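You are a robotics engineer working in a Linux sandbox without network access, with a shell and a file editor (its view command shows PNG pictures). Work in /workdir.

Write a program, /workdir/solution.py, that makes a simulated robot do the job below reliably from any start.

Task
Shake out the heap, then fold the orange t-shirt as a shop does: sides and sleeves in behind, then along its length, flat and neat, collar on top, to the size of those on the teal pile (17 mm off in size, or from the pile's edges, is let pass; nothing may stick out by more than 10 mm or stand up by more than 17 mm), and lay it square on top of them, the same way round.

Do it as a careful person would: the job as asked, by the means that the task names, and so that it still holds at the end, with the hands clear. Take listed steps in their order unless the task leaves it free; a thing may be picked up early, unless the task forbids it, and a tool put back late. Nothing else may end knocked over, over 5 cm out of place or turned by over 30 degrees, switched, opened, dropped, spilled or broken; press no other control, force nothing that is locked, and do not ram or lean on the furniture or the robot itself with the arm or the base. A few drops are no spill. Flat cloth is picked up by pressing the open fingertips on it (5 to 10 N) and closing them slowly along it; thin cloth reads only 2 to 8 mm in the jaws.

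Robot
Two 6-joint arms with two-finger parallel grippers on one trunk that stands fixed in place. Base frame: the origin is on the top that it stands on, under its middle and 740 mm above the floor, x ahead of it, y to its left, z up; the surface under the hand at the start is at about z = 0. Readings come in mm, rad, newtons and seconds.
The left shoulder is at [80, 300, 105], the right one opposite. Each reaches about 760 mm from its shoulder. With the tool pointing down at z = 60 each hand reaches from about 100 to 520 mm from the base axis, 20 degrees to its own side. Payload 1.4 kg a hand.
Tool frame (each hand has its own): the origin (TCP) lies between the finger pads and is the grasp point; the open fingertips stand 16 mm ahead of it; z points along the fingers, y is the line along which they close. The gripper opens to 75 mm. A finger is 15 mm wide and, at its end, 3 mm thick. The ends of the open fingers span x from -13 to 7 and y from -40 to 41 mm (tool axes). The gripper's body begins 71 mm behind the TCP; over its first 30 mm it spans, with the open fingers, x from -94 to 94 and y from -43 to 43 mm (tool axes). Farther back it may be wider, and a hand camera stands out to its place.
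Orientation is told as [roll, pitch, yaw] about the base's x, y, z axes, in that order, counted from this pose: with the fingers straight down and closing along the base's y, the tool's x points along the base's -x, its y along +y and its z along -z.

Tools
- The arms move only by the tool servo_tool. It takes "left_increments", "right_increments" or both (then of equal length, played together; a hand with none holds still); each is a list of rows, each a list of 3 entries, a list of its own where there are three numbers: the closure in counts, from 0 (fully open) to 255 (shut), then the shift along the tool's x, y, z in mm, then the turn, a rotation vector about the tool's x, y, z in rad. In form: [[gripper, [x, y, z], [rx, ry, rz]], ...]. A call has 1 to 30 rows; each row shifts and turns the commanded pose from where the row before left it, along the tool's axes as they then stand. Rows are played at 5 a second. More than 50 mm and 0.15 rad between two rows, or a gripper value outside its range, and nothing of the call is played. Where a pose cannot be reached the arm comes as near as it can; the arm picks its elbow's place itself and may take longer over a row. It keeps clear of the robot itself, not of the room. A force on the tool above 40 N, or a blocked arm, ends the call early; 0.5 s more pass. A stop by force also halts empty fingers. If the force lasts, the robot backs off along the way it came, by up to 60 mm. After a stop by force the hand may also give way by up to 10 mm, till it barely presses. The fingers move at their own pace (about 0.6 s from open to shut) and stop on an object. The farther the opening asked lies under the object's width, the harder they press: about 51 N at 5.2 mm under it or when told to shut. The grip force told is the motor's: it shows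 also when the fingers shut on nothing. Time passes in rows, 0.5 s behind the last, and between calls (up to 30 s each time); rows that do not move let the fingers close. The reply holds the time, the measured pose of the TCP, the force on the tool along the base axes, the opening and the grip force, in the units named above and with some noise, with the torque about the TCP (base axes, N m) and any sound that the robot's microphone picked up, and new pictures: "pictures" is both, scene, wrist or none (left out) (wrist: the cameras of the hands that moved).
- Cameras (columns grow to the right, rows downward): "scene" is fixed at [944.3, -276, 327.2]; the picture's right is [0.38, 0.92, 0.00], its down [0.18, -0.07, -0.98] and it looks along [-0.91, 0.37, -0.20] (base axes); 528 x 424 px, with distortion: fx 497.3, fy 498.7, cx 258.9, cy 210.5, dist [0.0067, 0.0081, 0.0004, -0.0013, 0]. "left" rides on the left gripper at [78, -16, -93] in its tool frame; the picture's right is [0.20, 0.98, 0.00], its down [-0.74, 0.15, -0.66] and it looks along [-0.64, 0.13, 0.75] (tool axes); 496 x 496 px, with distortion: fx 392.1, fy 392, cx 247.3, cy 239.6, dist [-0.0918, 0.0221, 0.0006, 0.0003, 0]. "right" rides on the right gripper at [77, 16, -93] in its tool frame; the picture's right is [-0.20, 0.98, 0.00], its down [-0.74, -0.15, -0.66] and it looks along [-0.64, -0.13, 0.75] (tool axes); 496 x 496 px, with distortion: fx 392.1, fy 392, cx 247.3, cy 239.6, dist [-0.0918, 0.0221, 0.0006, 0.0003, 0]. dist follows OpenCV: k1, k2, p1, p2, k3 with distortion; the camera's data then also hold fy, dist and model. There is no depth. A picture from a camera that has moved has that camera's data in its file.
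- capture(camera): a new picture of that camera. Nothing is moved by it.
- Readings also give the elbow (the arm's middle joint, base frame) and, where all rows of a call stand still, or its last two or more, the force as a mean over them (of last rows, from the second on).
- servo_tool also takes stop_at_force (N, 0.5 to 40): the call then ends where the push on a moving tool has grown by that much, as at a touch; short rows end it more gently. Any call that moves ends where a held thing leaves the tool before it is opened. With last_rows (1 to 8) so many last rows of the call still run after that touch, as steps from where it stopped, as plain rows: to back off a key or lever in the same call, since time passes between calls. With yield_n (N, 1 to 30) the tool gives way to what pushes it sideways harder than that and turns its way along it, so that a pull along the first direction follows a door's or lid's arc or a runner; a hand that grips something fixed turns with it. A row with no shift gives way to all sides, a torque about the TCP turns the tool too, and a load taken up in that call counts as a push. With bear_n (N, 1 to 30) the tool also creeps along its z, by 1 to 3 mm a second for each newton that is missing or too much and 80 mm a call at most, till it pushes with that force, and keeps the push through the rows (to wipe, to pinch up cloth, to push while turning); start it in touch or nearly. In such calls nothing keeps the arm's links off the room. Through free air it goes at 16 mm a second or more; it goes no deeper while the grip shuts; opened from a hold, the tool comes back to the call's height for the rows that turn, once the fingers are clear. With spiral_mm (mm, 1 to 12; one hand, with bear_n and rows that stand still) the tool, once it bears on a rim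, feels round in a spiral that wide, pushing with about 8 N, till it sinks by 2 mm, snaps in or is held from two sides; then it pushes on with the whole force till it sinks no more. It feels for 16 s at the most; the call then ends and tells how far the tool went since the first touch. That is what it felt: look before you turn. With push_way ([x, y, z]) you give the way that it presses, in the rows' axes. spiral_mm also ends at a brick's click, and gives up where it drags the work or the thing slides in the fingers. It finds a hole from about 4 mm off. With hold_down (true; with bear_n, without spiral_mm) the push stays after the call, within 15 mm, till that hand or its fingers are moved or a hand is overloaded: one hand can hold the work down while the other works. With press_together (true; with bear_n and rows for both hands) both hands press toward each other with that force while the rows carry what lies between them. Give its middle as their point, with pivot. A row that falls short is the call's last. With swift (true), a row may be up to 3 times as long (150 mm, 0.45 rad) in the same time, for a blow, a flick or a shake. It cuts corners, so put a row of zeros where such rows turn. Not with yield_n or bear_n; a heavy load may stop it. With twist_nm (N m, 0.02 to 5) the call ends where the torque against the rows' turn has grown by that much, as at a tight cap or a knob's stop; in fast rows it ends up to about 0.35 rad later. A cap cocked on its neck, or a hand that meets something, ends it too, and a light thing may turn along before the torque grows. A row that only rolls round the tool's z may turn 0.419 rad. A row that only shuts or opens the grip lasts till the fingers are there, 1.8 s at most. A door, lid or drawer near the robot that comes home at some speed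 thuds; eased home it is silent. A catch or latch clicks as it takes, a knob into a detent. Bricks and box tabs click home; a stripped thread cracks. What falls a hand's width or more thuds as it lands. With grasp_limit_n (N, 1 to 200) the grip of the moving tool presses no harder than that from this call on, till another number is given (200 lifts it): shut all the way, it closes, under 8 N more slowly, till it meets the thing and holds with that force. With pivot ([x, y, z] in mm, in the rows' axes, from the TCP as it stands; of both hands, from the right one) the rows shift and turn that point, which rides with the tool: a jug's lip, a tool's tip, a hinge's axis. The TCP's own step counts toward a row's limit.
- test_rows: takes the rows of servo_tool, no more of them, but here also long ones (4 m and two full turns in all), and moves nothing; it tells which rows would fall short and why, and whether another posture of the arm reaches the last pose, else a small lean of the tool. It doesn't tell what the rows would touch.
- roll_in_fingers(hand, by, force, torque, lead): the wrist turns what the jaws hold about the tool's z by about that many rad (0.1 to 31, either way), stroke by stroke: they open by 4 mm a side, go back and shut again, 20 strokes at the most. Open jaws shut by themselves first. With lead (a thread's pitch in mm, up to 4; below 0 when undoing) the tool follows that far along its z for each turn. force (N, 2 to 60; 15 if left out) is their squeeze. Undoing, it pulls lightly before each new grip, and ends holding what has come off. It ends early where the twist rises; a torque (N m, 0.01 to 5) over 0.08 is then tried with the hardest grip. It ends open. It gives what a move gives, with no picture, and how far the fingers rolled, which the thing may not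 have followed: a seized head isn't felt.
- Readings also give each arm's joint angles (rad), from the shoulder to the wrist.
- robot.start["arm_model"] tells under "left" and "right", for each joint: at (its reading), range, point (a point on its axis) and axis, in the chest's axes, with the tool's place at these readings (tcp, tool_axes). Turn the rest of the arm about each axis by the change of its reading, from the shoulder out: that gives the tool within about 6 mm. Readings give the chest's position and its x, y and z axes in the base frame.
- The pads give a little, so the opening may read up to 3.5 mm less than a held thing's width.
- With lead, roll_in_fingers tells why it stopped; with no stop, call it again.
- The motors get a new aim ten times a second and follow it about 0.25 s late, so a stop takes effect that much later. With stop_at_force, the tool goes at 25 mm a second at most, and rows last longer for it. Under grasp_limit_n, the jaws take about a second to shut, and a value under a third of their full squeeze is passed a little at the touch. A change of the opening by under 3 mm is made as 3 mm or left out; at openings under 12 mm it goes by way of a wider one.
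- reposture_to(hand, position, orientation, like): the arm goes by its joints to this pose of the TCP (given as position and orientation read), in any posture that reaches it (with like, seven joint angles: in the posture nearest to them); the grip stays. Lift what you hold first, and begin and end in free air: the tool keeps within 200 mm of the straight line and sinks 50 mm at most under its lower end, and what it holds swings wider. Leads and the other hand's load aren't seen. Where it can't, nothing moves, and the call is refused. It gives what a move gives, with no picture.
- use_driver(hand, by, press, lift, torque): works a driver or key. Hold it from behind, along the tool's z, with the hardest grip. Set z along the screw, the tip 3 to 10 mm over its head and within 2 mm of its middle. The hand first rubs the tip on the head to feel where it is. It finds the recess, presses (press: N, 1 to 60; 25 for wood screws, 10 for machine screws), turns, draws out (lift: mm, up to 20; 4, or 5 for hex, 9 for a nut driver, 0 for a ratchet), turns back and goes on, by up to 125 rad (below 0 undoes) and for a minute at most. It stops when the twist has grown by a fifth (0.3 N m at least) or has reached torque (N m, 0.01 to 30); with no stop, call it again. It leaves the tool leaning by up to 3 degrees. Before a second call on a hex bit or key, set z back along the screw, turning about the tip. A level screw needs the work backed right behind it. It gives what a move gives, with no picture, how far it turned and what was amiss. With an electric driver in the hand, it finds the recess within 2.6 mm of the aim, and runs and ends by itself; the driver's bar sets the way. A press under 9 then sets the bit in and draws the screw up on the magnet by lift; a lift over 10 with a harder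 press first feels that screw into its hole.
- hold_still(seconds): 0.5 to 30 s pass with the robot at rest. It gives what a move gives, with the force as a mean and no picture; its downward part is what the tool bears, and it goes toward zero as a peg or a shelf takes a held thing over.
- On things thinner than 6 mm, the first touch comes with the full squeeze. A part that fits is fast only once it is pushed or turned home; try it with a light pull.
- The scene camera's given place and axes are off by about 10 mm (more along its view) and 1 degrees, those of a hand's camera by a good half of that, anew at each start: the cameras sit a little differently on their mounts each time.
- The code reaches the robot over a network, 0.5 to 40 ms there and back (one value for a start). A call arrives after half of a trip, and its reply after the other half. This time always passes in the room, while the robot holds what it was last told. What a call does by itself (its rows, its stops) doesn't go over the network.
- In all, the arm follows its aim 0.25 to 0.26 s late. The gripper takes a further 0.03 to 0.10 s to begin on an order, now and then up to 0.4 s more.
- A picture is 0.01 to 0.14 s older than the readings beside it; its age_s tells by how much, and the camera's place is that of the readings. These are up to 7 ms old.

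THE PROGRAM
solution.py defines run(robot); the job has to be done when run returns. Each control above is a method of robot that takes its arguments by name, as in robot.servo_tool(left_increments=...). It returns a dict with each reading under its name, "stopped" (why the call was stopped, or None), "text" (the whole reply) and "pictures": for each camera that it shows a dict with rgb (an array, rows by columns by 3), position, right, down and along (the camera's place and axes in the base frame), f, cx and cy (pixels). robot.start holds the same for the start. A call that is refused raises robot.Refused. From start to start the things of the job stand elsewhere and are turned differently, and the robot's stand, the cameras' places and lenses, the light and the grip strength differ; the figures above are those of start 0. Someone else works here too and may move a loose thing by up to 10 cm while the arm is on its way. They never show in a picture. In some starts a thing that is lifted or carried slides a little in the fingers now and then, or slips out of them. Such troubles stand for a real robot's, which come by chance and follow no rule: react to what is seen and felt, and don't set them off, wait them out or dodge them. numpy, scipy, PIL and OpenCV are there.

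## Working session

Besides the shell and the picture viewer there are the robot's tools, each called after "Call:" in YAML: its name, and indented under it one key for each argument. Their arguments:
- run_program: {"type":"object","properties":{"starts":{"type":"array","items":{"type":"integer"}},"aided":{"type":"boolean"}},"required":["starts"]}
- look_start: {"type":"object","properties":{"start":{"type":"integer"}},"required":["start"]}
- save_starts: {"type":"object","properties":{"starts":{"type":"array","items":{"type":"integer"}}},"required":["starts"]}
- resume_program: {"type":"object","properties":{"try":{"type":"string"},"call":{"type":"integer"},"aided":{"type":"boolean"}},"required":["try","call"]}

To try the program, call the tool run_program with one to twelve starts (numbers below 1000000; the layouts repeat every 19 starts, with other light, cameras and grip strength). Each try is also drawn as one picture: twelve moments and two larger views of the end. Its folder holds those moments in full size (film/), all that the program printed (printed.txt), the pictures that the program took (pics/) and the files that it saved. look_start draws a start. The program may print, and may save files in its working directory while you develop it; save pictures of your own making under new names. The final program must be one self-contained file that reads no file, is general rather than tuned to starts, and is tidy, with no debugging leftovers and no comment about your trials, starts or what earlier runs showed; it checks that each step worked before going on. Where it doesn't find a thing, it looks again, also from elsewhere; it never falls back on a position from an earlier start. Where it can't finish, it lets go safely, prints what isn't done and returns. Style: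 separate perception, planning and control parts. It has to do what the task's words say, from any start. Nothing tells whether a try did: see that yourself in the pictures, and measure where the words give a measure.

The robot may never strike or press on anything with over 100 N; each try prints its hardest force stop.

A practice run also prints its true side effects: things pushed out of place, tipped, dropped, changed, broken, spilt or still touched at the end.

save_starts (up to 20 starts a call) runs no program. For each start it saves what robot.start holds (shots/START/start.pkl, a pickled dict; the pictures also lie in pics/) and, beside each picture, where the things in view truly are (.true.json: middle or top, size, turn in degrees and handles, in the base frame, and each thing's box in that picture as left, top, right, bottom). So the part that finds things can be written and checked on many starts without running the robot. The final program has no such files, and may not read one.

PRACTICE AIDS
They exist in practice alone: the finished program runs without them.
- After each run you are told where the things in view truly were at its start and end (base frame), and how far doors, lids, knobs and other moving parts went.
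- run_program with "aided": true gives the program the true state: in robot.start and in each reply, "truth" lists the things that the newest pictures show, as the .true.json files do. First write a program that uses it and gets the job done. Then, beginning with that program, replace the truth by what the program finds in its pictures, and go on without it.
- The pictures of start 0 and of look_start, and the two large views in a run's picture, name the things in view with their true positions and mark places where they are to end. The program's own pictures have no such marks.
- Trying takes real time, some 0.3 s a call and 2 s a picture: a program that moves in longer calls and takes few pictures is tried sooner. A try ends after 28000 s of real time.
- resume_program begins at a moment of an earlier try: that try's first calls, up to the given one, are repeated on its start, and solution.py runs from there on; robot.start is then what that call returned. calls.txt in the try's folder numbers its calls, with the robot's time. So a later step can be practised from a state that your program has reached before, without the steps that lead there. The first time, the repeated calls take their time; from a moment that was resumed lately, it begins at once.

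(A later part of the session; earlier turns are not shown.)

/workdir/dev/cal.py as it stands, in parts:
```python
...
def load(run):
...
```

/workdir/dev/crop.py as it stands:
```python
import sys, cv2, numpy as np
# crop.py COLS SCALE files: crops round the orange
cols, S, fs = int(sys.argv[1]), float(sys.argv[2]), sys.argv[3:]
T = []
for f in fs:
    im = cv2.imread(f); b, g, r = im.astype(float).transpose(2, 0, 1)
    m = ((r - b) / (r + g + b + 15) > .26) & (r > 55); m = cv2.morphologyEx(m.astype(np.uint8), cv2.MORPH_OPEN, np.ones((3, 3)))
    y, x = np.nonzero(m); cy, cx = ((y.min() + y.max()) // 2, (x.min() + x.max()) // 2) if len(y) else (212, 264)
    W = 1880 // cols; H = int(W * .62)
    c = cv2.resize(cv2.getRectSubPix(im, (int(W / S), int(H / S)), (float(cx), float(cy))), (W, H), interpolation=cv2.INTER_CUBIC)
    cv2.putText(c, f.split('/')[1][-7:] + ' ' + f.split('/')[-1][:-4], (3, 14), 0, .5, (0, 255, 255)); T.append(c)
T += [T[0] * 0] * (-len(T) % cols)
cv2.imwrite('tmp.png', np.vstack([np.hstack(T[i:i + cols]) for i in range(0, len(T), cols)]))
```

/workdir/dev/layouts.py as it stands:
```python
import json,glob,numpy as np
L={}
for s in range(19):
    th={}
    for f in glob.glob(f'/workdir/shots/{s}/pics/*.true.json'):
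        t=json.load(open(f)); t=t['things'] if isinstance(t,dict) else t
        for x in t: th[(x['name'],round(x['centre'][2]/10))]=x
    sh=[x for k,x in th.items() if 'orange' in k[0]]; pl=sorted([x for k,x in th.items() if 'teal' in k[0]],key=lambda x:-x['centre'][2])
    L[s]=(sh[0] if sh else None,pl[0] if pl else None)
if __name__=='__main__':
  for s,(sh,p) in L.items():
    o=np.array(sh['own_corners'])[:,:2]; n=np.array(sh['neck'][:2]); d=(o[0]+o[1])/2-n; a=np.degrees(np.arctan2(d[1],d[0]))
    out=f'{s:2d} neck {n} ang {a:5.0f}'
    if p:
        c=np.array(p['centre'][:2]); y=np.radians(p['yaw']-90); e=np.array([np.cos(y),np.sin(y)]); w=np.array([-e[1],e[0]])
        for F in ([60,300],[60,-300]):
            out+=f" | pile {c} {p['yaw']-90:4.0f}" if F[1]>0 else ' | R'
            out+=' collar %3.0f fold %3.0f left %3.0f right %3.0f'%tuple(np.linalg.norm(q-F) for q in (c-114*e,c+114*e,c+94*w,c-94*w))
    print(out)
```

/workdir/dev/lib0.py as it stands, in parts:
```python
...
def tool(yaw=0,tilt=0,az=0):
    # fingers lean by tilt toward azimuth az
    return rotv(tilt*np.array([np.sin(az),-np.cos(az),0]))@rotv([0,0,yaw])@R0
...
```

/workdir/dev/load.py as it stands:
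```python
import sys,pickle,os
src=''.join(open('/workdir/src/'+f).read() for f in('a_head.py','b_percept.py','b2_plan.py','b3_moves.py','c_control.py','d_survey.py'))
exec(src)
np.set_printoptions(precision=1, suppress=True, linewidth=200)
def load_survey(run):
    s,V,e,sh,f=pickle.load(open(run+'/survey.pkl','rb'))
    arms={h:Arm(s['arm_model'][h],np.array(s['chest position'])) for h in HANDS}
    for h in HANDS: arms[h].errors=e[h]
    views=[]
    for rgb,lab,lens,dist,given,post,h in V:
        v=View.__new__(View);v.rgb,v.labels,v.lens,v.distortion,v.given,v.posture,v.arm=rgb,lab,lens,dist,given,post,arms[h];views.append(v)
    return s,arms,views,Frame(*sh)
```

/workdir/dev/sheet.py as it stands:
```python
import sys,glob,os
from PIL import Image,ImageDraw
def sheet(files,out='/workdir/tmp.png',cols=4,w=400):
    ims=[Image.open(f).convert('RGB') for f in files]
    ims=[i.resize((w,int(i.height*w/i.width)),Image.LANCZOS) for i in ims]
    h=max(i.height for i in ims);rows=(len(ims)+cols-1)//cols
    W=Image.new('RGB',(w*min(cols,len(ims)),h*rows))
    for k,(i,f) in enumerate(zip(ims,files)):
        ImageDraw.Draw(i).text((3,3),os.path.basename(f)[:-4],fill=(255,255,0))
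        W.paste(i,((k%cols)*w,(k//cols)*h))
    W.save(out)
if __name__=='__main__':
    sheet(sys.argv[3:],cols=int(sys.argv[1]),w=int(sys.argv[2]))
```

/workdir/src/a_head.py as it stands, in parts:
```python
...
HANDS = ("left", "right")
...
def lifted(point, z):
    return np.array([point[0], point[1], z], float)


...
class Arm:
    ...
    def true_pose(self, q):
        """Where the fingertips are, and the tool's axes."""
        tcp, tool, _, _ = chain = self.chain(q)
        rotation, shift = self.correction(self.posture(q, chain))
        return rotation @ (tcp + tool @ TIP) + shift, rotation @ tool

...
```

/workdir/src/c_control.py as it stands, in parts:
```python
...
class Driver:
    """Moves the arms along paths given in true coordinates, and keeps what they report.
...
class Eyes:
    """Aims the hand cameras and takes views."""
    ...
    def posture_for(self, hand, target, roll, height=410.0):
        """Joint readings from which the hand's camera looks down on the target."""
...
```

```bash
cd /workdir; for s in 2 4 5 17; do echo "=== $s"; grep -E "RESULT|FAIL|low|shut" runs/029_start$s/log.txt | grep -v follow | cut -c1-200; done; python3 dev/sheet.py 4 400 runs/029_start{2,4,5,17}/packet.png runs/029_start{2,4,5,17}/turned.png runs/029_start{2,4,5,17}/laid.png runs/029_start{2,4,5,17}/patted.png
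```

```text
=== 2
RESULT fold -1 0.94 [-0.5  1.1] 3.4 3.4
RESULT m1 [-68, -82, -80, -78, -76, -78, -78] [-68, -84, -82, -80, -80, -80, -78]
RESULT fold 1 0.93 [ 2.2 -0.5] 4.8 4.4
RESULT m2 [86, 86, 86, 90, 94, 94, 94] [90, 86, 82, 80, 80, 80, 78]
RESULT strip 438 168.0 shoulders -84.0 88.0
   low [[48.8, 87.4, 6.3, 40.1], [49.0, -85.9, 5.4, 39.8]] [np.float64(89.0), np.float64(89.0)]
RESULT nip [2.7, 6.8]
RESULT over [2.7, 4.8]
RESULT packet [530.9 -29.4] 3.2 227 178.0
RESULT packet own [[45, -70, 6], [52, 63, 6], [76, 13, 5], [101, -57, 14]] neck [10. 15.] top 44.0 open 0.26 {}
RESULT turn 11 right 0.52 3.24
RESULT turned [212.6 -22.1] 0.05 228 182.0
RESULT turned own [[50, -73, 5], [59, 60, 5], [81, 12, 5], [105, -63, 19]] neck [15. 17.] top 38.0 open 0.27 {}
RESULT slants {'left': ((0.8, 0.6), np.float64(10.919935452623566)), 'right': ((0.0, 1.2), np.float64(1.034428354045942))}
   low [[2.1, 73.2, 6.0, 54.4], [4.3, -75.8, 4.9, 53.7]] 91.0
   shut [[3.2, 68.9, 8.1, 4.4], [1.4, -71.1, 5.4, 8.8]]
RESULT scoop True [4.4, 8.2]
RESULT lifted own [[65, -72, 13], [65, 64, 31], [76, 21, 29], [97, -66, 55]] neck [33. 17.] top 75.0 open 0.24 {}
RESULT end [[-4.4, 72.7, 62.4, 4.4], [-5.8, -72.9, 64.2, 8.2]] want -5 74.0 [4.4, 8.2]
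RESULT laid own [[67, -70, 43], [62, 67, 46], [73, 23, 57], [104, -66, 59]] neck [51. 13.] top 91.0 open 0.23 {}
RESULT patted own [[66, -69, 43], [58, 66, 46], [71, 24, 54], [102, -64, 55]] neck [46. 15.] top 84.0 open 0.25 {}
RESULT pile moved [0. 0.] 0.0
=== 4
RESULT fold -1 0.94 [0.3 1.1] 3.8 3.8
RESULT m1 [-64, -86, -86, -84, -86, -88, -88] [-60, -90, -88, -90, -90, -90, -88]
RESULT fold 1 0.96 [ 1.2 -1.2] 3.5 3.2
RESULT m2 [96, 96, 96, 92, 92, 92, 90] [102, 106, 102, 98, 96, 96, 94]
RESULT strip 434 180.0 shoulders -90.0 92.0
   low [[47.6, 95.4, 1.8, 40.0], [47.8, -91.5, 5.9, 39.4]] [np.float64(94.0), np.float64(94.0)]
RESULT nip [2.9, 6.4]
RESULT over [2.9, 5.8]
RESULT packet [543.2 -36.5] 3.13 228 194.0
RESULT packet own [[45, -68, 6], [42, 76, 5], [86, 43, 5], [101, -48, 21]] neck [12. 10.] top 46.0 open 0.27 {}
RESULT turn 11 right 1.05 -3.28
RESULT turned [212.2 -19.3] -0.01 228 190.0
RESULT turned own [[46, -71, 6], [42, 68, 5], [86, 34, 5], [101, -50, 16]] neck [13.  7.] top 46.0 open 0.27 {}
RESULT slants {'left': ((0.3, 0.1), np.float64(12.72819494627883)), 'right': ((0.0, 1.2), np.float64(1.233034867281209))}
   low [[-0.2, 79.0, 2.8, 53.9], [-1.1, -73.3, 5.3, 54.5]] 95.0
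   shut [[2.3, 74.0, 5.3, 4.1], [0.0, -72.6, 5.2, 7.8]]
RESULT scoop True [4.1, 4.9]
RESULT lifted own [[65, -71, 11], [62, 71, 18], [78, 36, 42], [95, -54, 50]] neck [35.  8.] top 72.0 open 0.26 {}
RESULT end [[-2.6, 78.0, 59.8, 4.1], [-4.8, -81.8, 44.1, 4.9]] want -5 78.0 [4.1, 4.9]
RESULT laid own [[81, -61, 43], [63, 70, 43], [73, 40, 57], [90, -58, 68]] neck [32. -2.] top 82.0 open 0.26 {}
RESULT patted own [[79, -61, 43], [63, 70, 43], [72, 40, 53], [88, -56, 68]] neck [17. -5.] top 78.0 open 0.28 {}
RESULT pile moved [0. 0.] 0.0
=== 5
RESULT fold -1 0.94 [0.4 1.1] 4.2 4.0
RESULT m1 [-84, -84, -84, -82, -80, -80, -82] [-80, -84, -86, -90, -88, -88, -82]
RESULT fold 1 0.94 [ 0.3 -0.6] 3.6 3.6
RESULT m2 [92, 92, 90, 90, 90, 90, 90] [100, 98, 96, 92, 94, 94, 94]
RESULT strip 436 178.0 shoulders -86.0 89.0
   low [[48.2, 93.0, 1.0, 39.9], [46.7, -92.9, 2.1, 39.7]] [np.float64(90.5), np.float64(90.5)]
RESULT nip [3.4, 3.4]
RESULT over [3.1, 3.1]
RESULT packet [528.1   9.3] 3.12 228 186.0
RESULT packet own [[50, -76, 6], [46, 65, 6], [81, 30, 5], [99, -70, 13]] neck [ 7. -1.] top 36.0 open 0.27 {}
RESULT turn 11 left 2.62 -3.27
RESULT turned [215.2 -17.9] -0.01 230 190.0
RESULT turned own [[55, -72, 6], [50, 66, 5], [87, 33, 5], [105, -72, 14]] neck [12.  0.] top 34.0 open 0.28 {}
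RESULT slants {'left': ((0.3, 0.6), np.float64(9.280754333897221)), 'right': ((0.0, 1.2), np.float64(1.0591493232886435))}
   low [[1.5, 78.3, 4.1, 54.4], [2.2, -76.7, 3.2, 54.0]] 95.0
   shut [[1.4, 72.8, 3.8, 6.9], [-0.1, -73.0, 5.8, 8.0]]
RESULT scoop True [6.5, 7.8]
RESULT lifted own [[68, -74, 22], [66, 69, 23], [81, 36, 37], [101, -73, 58]] neck [35. -3.] top 71.0 open 0.25 {}
RESULT end [[-5.0, 76.0, 60.6, 6.3], [-4.9, -76.9, 64.2, 7.8]] want -5 78.0 [6.3, 7.8]
RESULT laid own [[58, -75, 52], [52, 66, 46], [76, 34, 52], [103, -72, 57]] neck [33. -7.] top 88.0 open 0.24 {}
RESULT patted own [[57, -73, 48], [46, 63, 43], [77, 32, 53], [100, -71, 54]] neck [18. -6.] top 82.0 open 0.26 {}
RESULT pile moved [0. 0.] 0.0
=== 17
RESULT fold -1 0.94 [-3.6 -1. ] 4.0 4.0
RESULT m1 [-82, -82, -80, -80, -80, -80, -80] [-84, -84, -84, -80, -80, -82, -84]
RESULT fold 1 0.85 [ 0.3 -2.1] 3.3 3.3
RESULT m2 [98, 98, 96, 94, 94, 94, 92] [104, 104, 100, 92, 92, 92, 90]
RESULT strip 434 172.0 shoulders -88.0 89.0
   low [[48.1, 93.1, 3.0, 39.6], [48.3, -90.5, 3.3, 39.9]] [np.float64(91.5), np.float64(91.5)]
RESULT nip [3.3, 4.0]
RESULT over [3.0, 3.6]
RESULT packet [525.2 -11.3] 3.16 228 174.0
RESULT packet own [[46, -65, 6], [60, 71, 7], [89, 7, 5], [94, -86, 15]] neck [7. 9.] top 45.0 open 0.27 {}
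RESULT turn 11 right 0.52 3.27
RESULT turned [229.4  15.9] -0.35 214 178.0
RESULT turned own [[30, -56, 6], [52, 80, 7], [78, 16, 5], [85, -98, 15]] neck [19. 13.] top 51.0 open 0.25 {}
RESULT slants {'left': ((0.8, 0.6), np.float64(12.715764851626393)), 'right': ((0.0, 1.2), np.float64(1.0785351869398017))}
   low [[1.2, 70.9, 3.8, 53.8], [1.2, -71.6, 5.6, 54.5]] 89.0
   shut [[4.9, 68.1, 5.0, 8.9], [0.8, -66.1, 9.4, 7.6]]
RESULT scoop True [8.2, 7.3]
RESULT lifted own [[49, -65, 11], [61, 78, 41], [68, 19, 45], [88, -103, 58]] neck [17.  4.] top 79.0 open 0.24 {}
RESULT end [[-2.4, 76.6, 63.1, 8.2], [-3.7, -73.2, 59.4, 7.3]] want -4 72.0 [8.2, 7.3]
RESULT laid own [[52, -62, 45], [68, 89, 50], [80, 20, 54], [92, -105, 50]] neck [17. -5.] top 86.0 open 0.27 {}
RESULT patted own [[50, -63, 44], [66, 90, 49], [78, 19, 53], [92, -104, 42]] neck [13. -4.] top 79.0 open 0.28 {}
RESULT pile moved [0. 0.] 0.0
```

View /workdir/tmp.png

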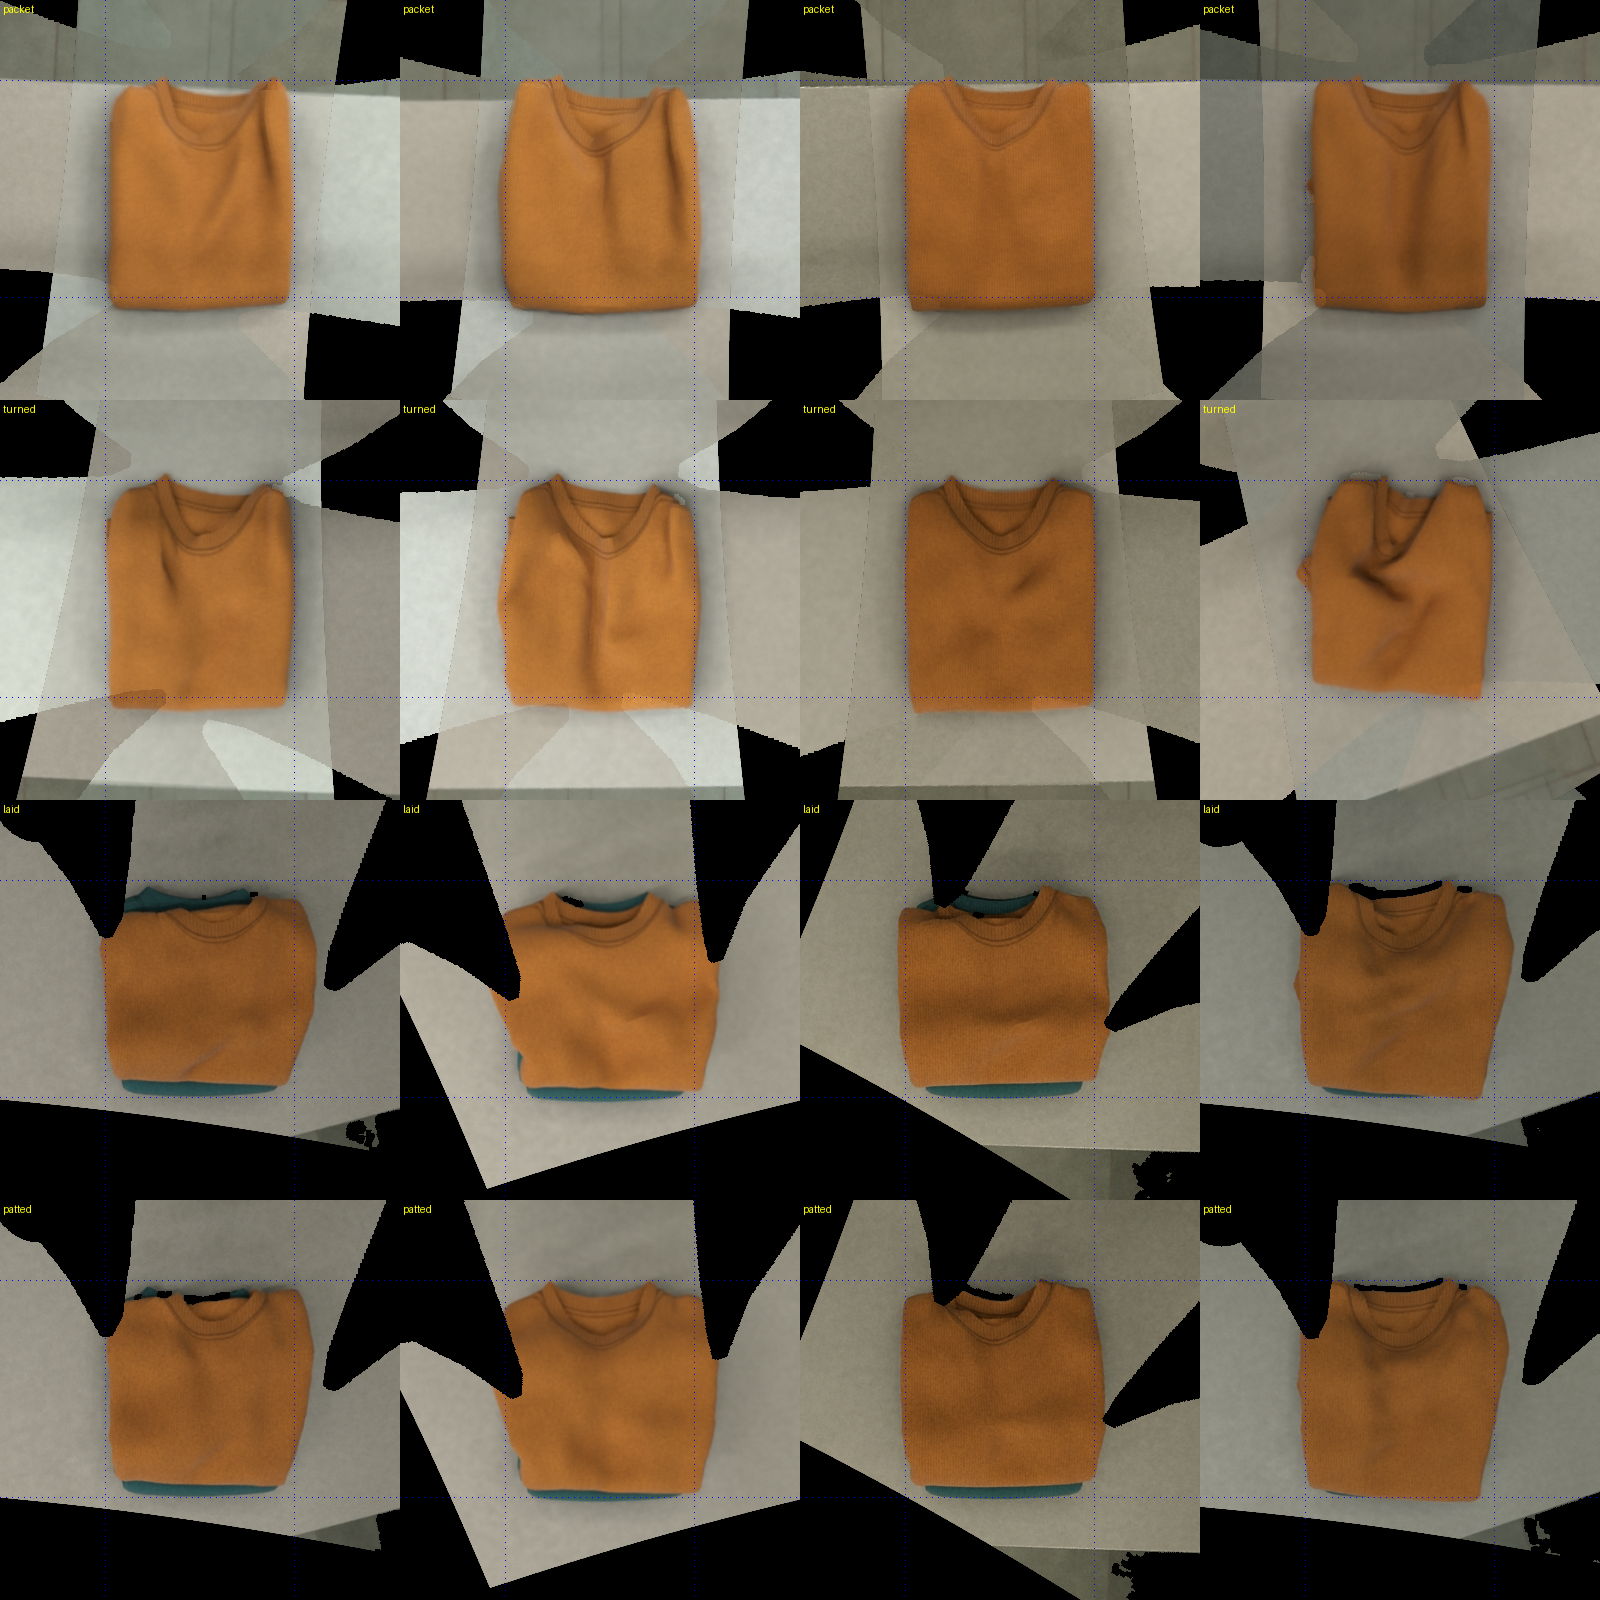

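```bash
cd /workdir; for s in 5 2 4; do ls runs/029_start$s/pics/*scene.png | tail -8 | tr '\n' ' '; echo; done; python3 dev/crop.py 4 3 $(for s in 5 2 4; do ls runs/029_start$s/pics/*scene.png | tail -5 | sed -n '2,5p'; done)
```

```text
runs/029_start5/pics/090_scene.png runs/029_start5/pics/091_scene.png runs/029_start5/pics/092_scene.png runs/029_start5/pics/093_scene.png runs/029_start5/pics/095_scene.png runs/029_start5/pics/096_scene.png runs/029_start5/pics/097_scene.png runs/029_start5/pics/098_scene.png 
runs/029_start2/pics/090_scene.png runs/029_start2/pics/091_scene.png runs/029_start2/pics/092_scene.png runs/029_start2/pics/093_scene.png runs/029_start2/pics/095_scene.png runs/029_start2/pics/096_scene.png runs/029_start2/pics/097_scene.png runs/029_start2/pics/098_scene.png 
runs/029_start4/pics/090_scene.png runs/029_start4/pics/091_scene.png runs/029_start4/pics/092_scene.png runs/029_start4/pics/093_scene.png runs/029_start4/pics/095_scene.png runs/029_start4/pics/096_scene.png runs/029_start4/pics/097_scene.png runs/029_start4/pics/098_scene.png 
```

View /workdir/tmp.png

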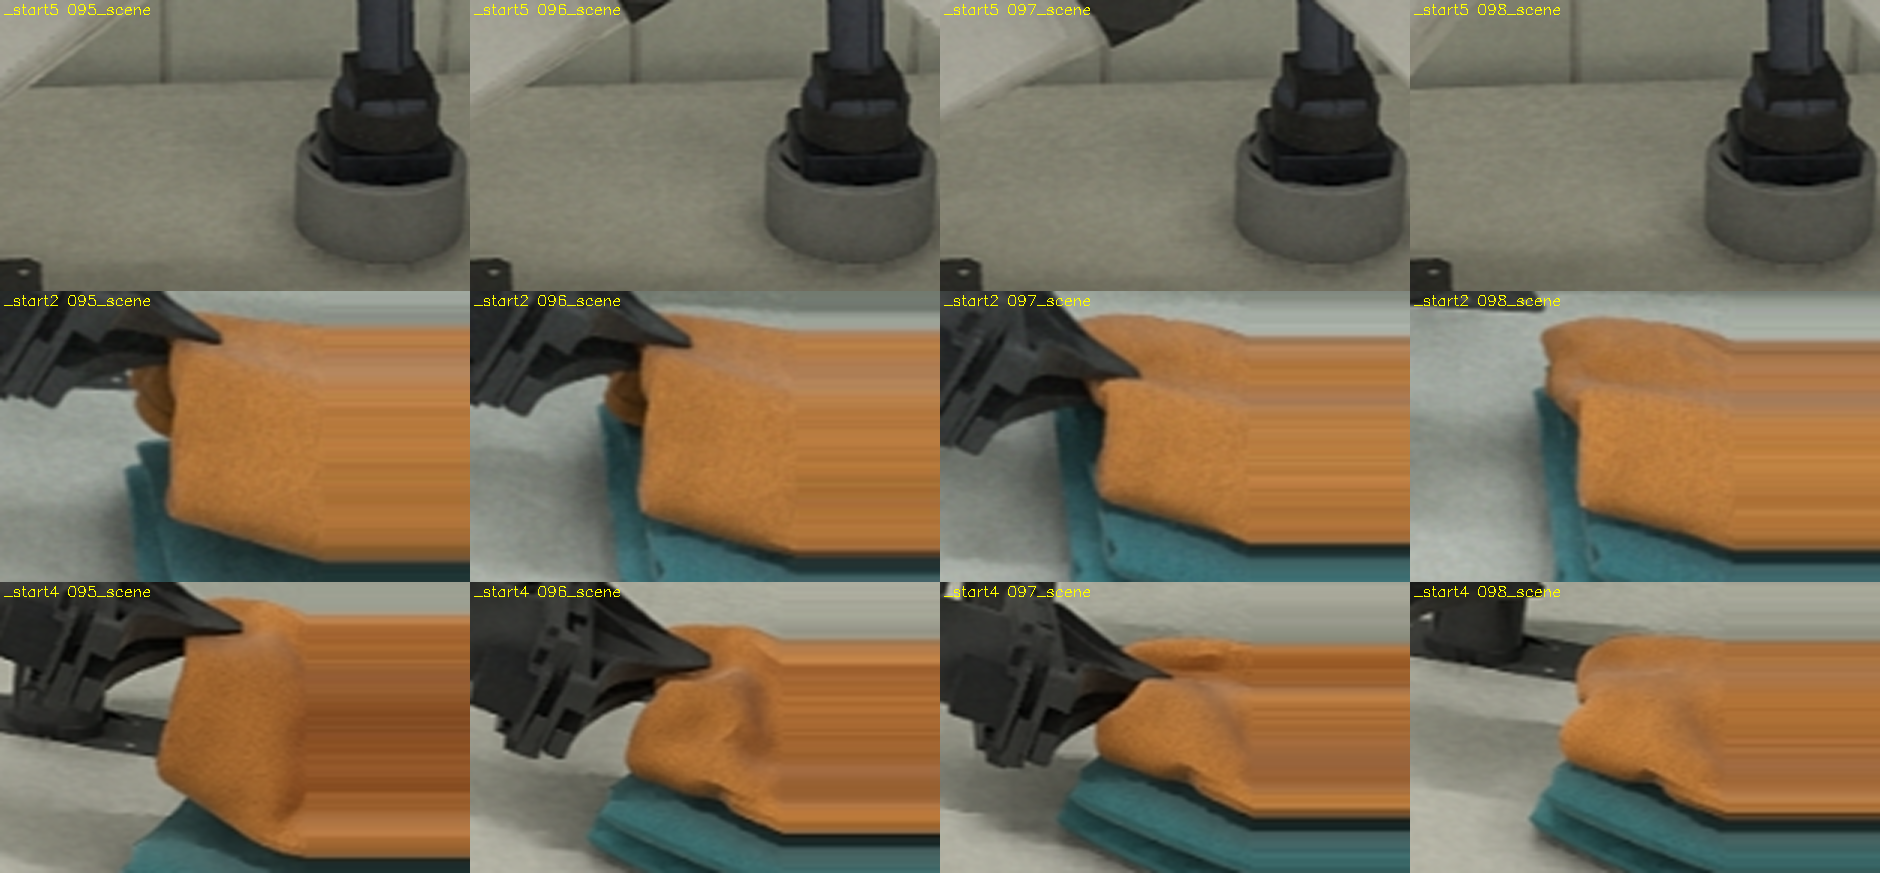

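```bash
cd /workdir; cat > dev/p13.py <<'EOF'
exec(open('/workdir/dev/load.py').read()); exec(open('/workdir/dev/layouts.py').read().split("if __name__")[0])
class R: pass
s,e,sh,fingers=pickle.load(open('/workdir/cache/5.pkl','rb')); r=R(); r.start=s
d=Driver(r); eyes=Eyes(d)
for h in HANDS: d.arms[h].errors=e[h]
for tgt in ([352,366],[257,483],[400,511],[300,0]):
  for roll in (1,-1):
   for height in (410,):
    q=eyes.posture_for('left',np.array(tgt,float),roll,height); tip,tool=d.arms['left'].true_pose(q); place,axes=eyes.mount['left']; A=tool@axes
    print(tgt,roll,q.round(2).tolist(),'eye',(tip+tool@place-lifted(tgt,0)).round(),'along',(A[:,2]*100).round(),'down',(A[:,1]*100).round())
cv2.imwrite('/workdir/tmp.png',np.hstack([fingers[h]*255 for h in HANDS]).astype(np.uint8)[::2,::2])
print([ (np.nonzero(fingers['left'][:,c])[0].min() if fingers['left'][:,c].any() else -1) for c in range(0,496,30)])
EOF
python3 dev/p13.py
```

```text
[352, 366] 1 [-0.59, -0.42, 1.71, 1.45, 1.2, 1.9] eye [-38. -34. 406.] along [-10.  19. -98.] down [-91.  38.  16.]
[352, 366] -1 [0.05, -0.42, 1.71, 1.45, 1.94, -1.9] eye [-103.   68.  387.] along [ 32. -37. -87.] down [-24. -92.  31.]
[257, 483] 1 [-1.13, -0.42, 1.73, 1.45, 1.2, 1.9] eye [  7. -19. 399.] along [-18.   8. -98.] down [-98. -13.  17.]
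[257, 483] -1 [-0.46, -0.42, 1.74, 1.45, 1.94, -1.9] eye [-94.  31. 378.] along [ 44. -19. -88.] down [ 25. -91.  32.]
[400, 511] 1 [-0.85, 0.01, 1.33, 1.45, 1.2, 1.9] eye [-25. -28. 410.] along [-18.  11. -98.] down [-97.  15.  19.]
[400, 511] -1 [-0.33, -0.42, 1.62, 1.45, 1.94, -1.9] eye [-217.  -14.  410.] along [ 51. -21. -84.] down [ 10. -95.  30.]
[300, 0] 1 [0.59, -0.03, 1.36, 1.45, 1.2, 1.9] eye [-40.  15. 410.] along [ 11.  21. -97.] down [ 2. 98. 21.]
[300, 0] -1 [1.11, -0.42, 1.63, 1.45, 1.94, -1.9] eye [-43. 200. 409.] along [-13. -51. -85.] down [-93. -23.  28.]
[np.int64(311), np.int64(285), np.int64(260), np.int64(235), np.int64(197), np.int64(486), np.int64(488), np.int64(490), np.int64(485), np.int64(450), np.int64(448), np.int64(375), np.int64(222), np.int64(262), np.int64(304), np.int64(340), np.int64(377)]
```

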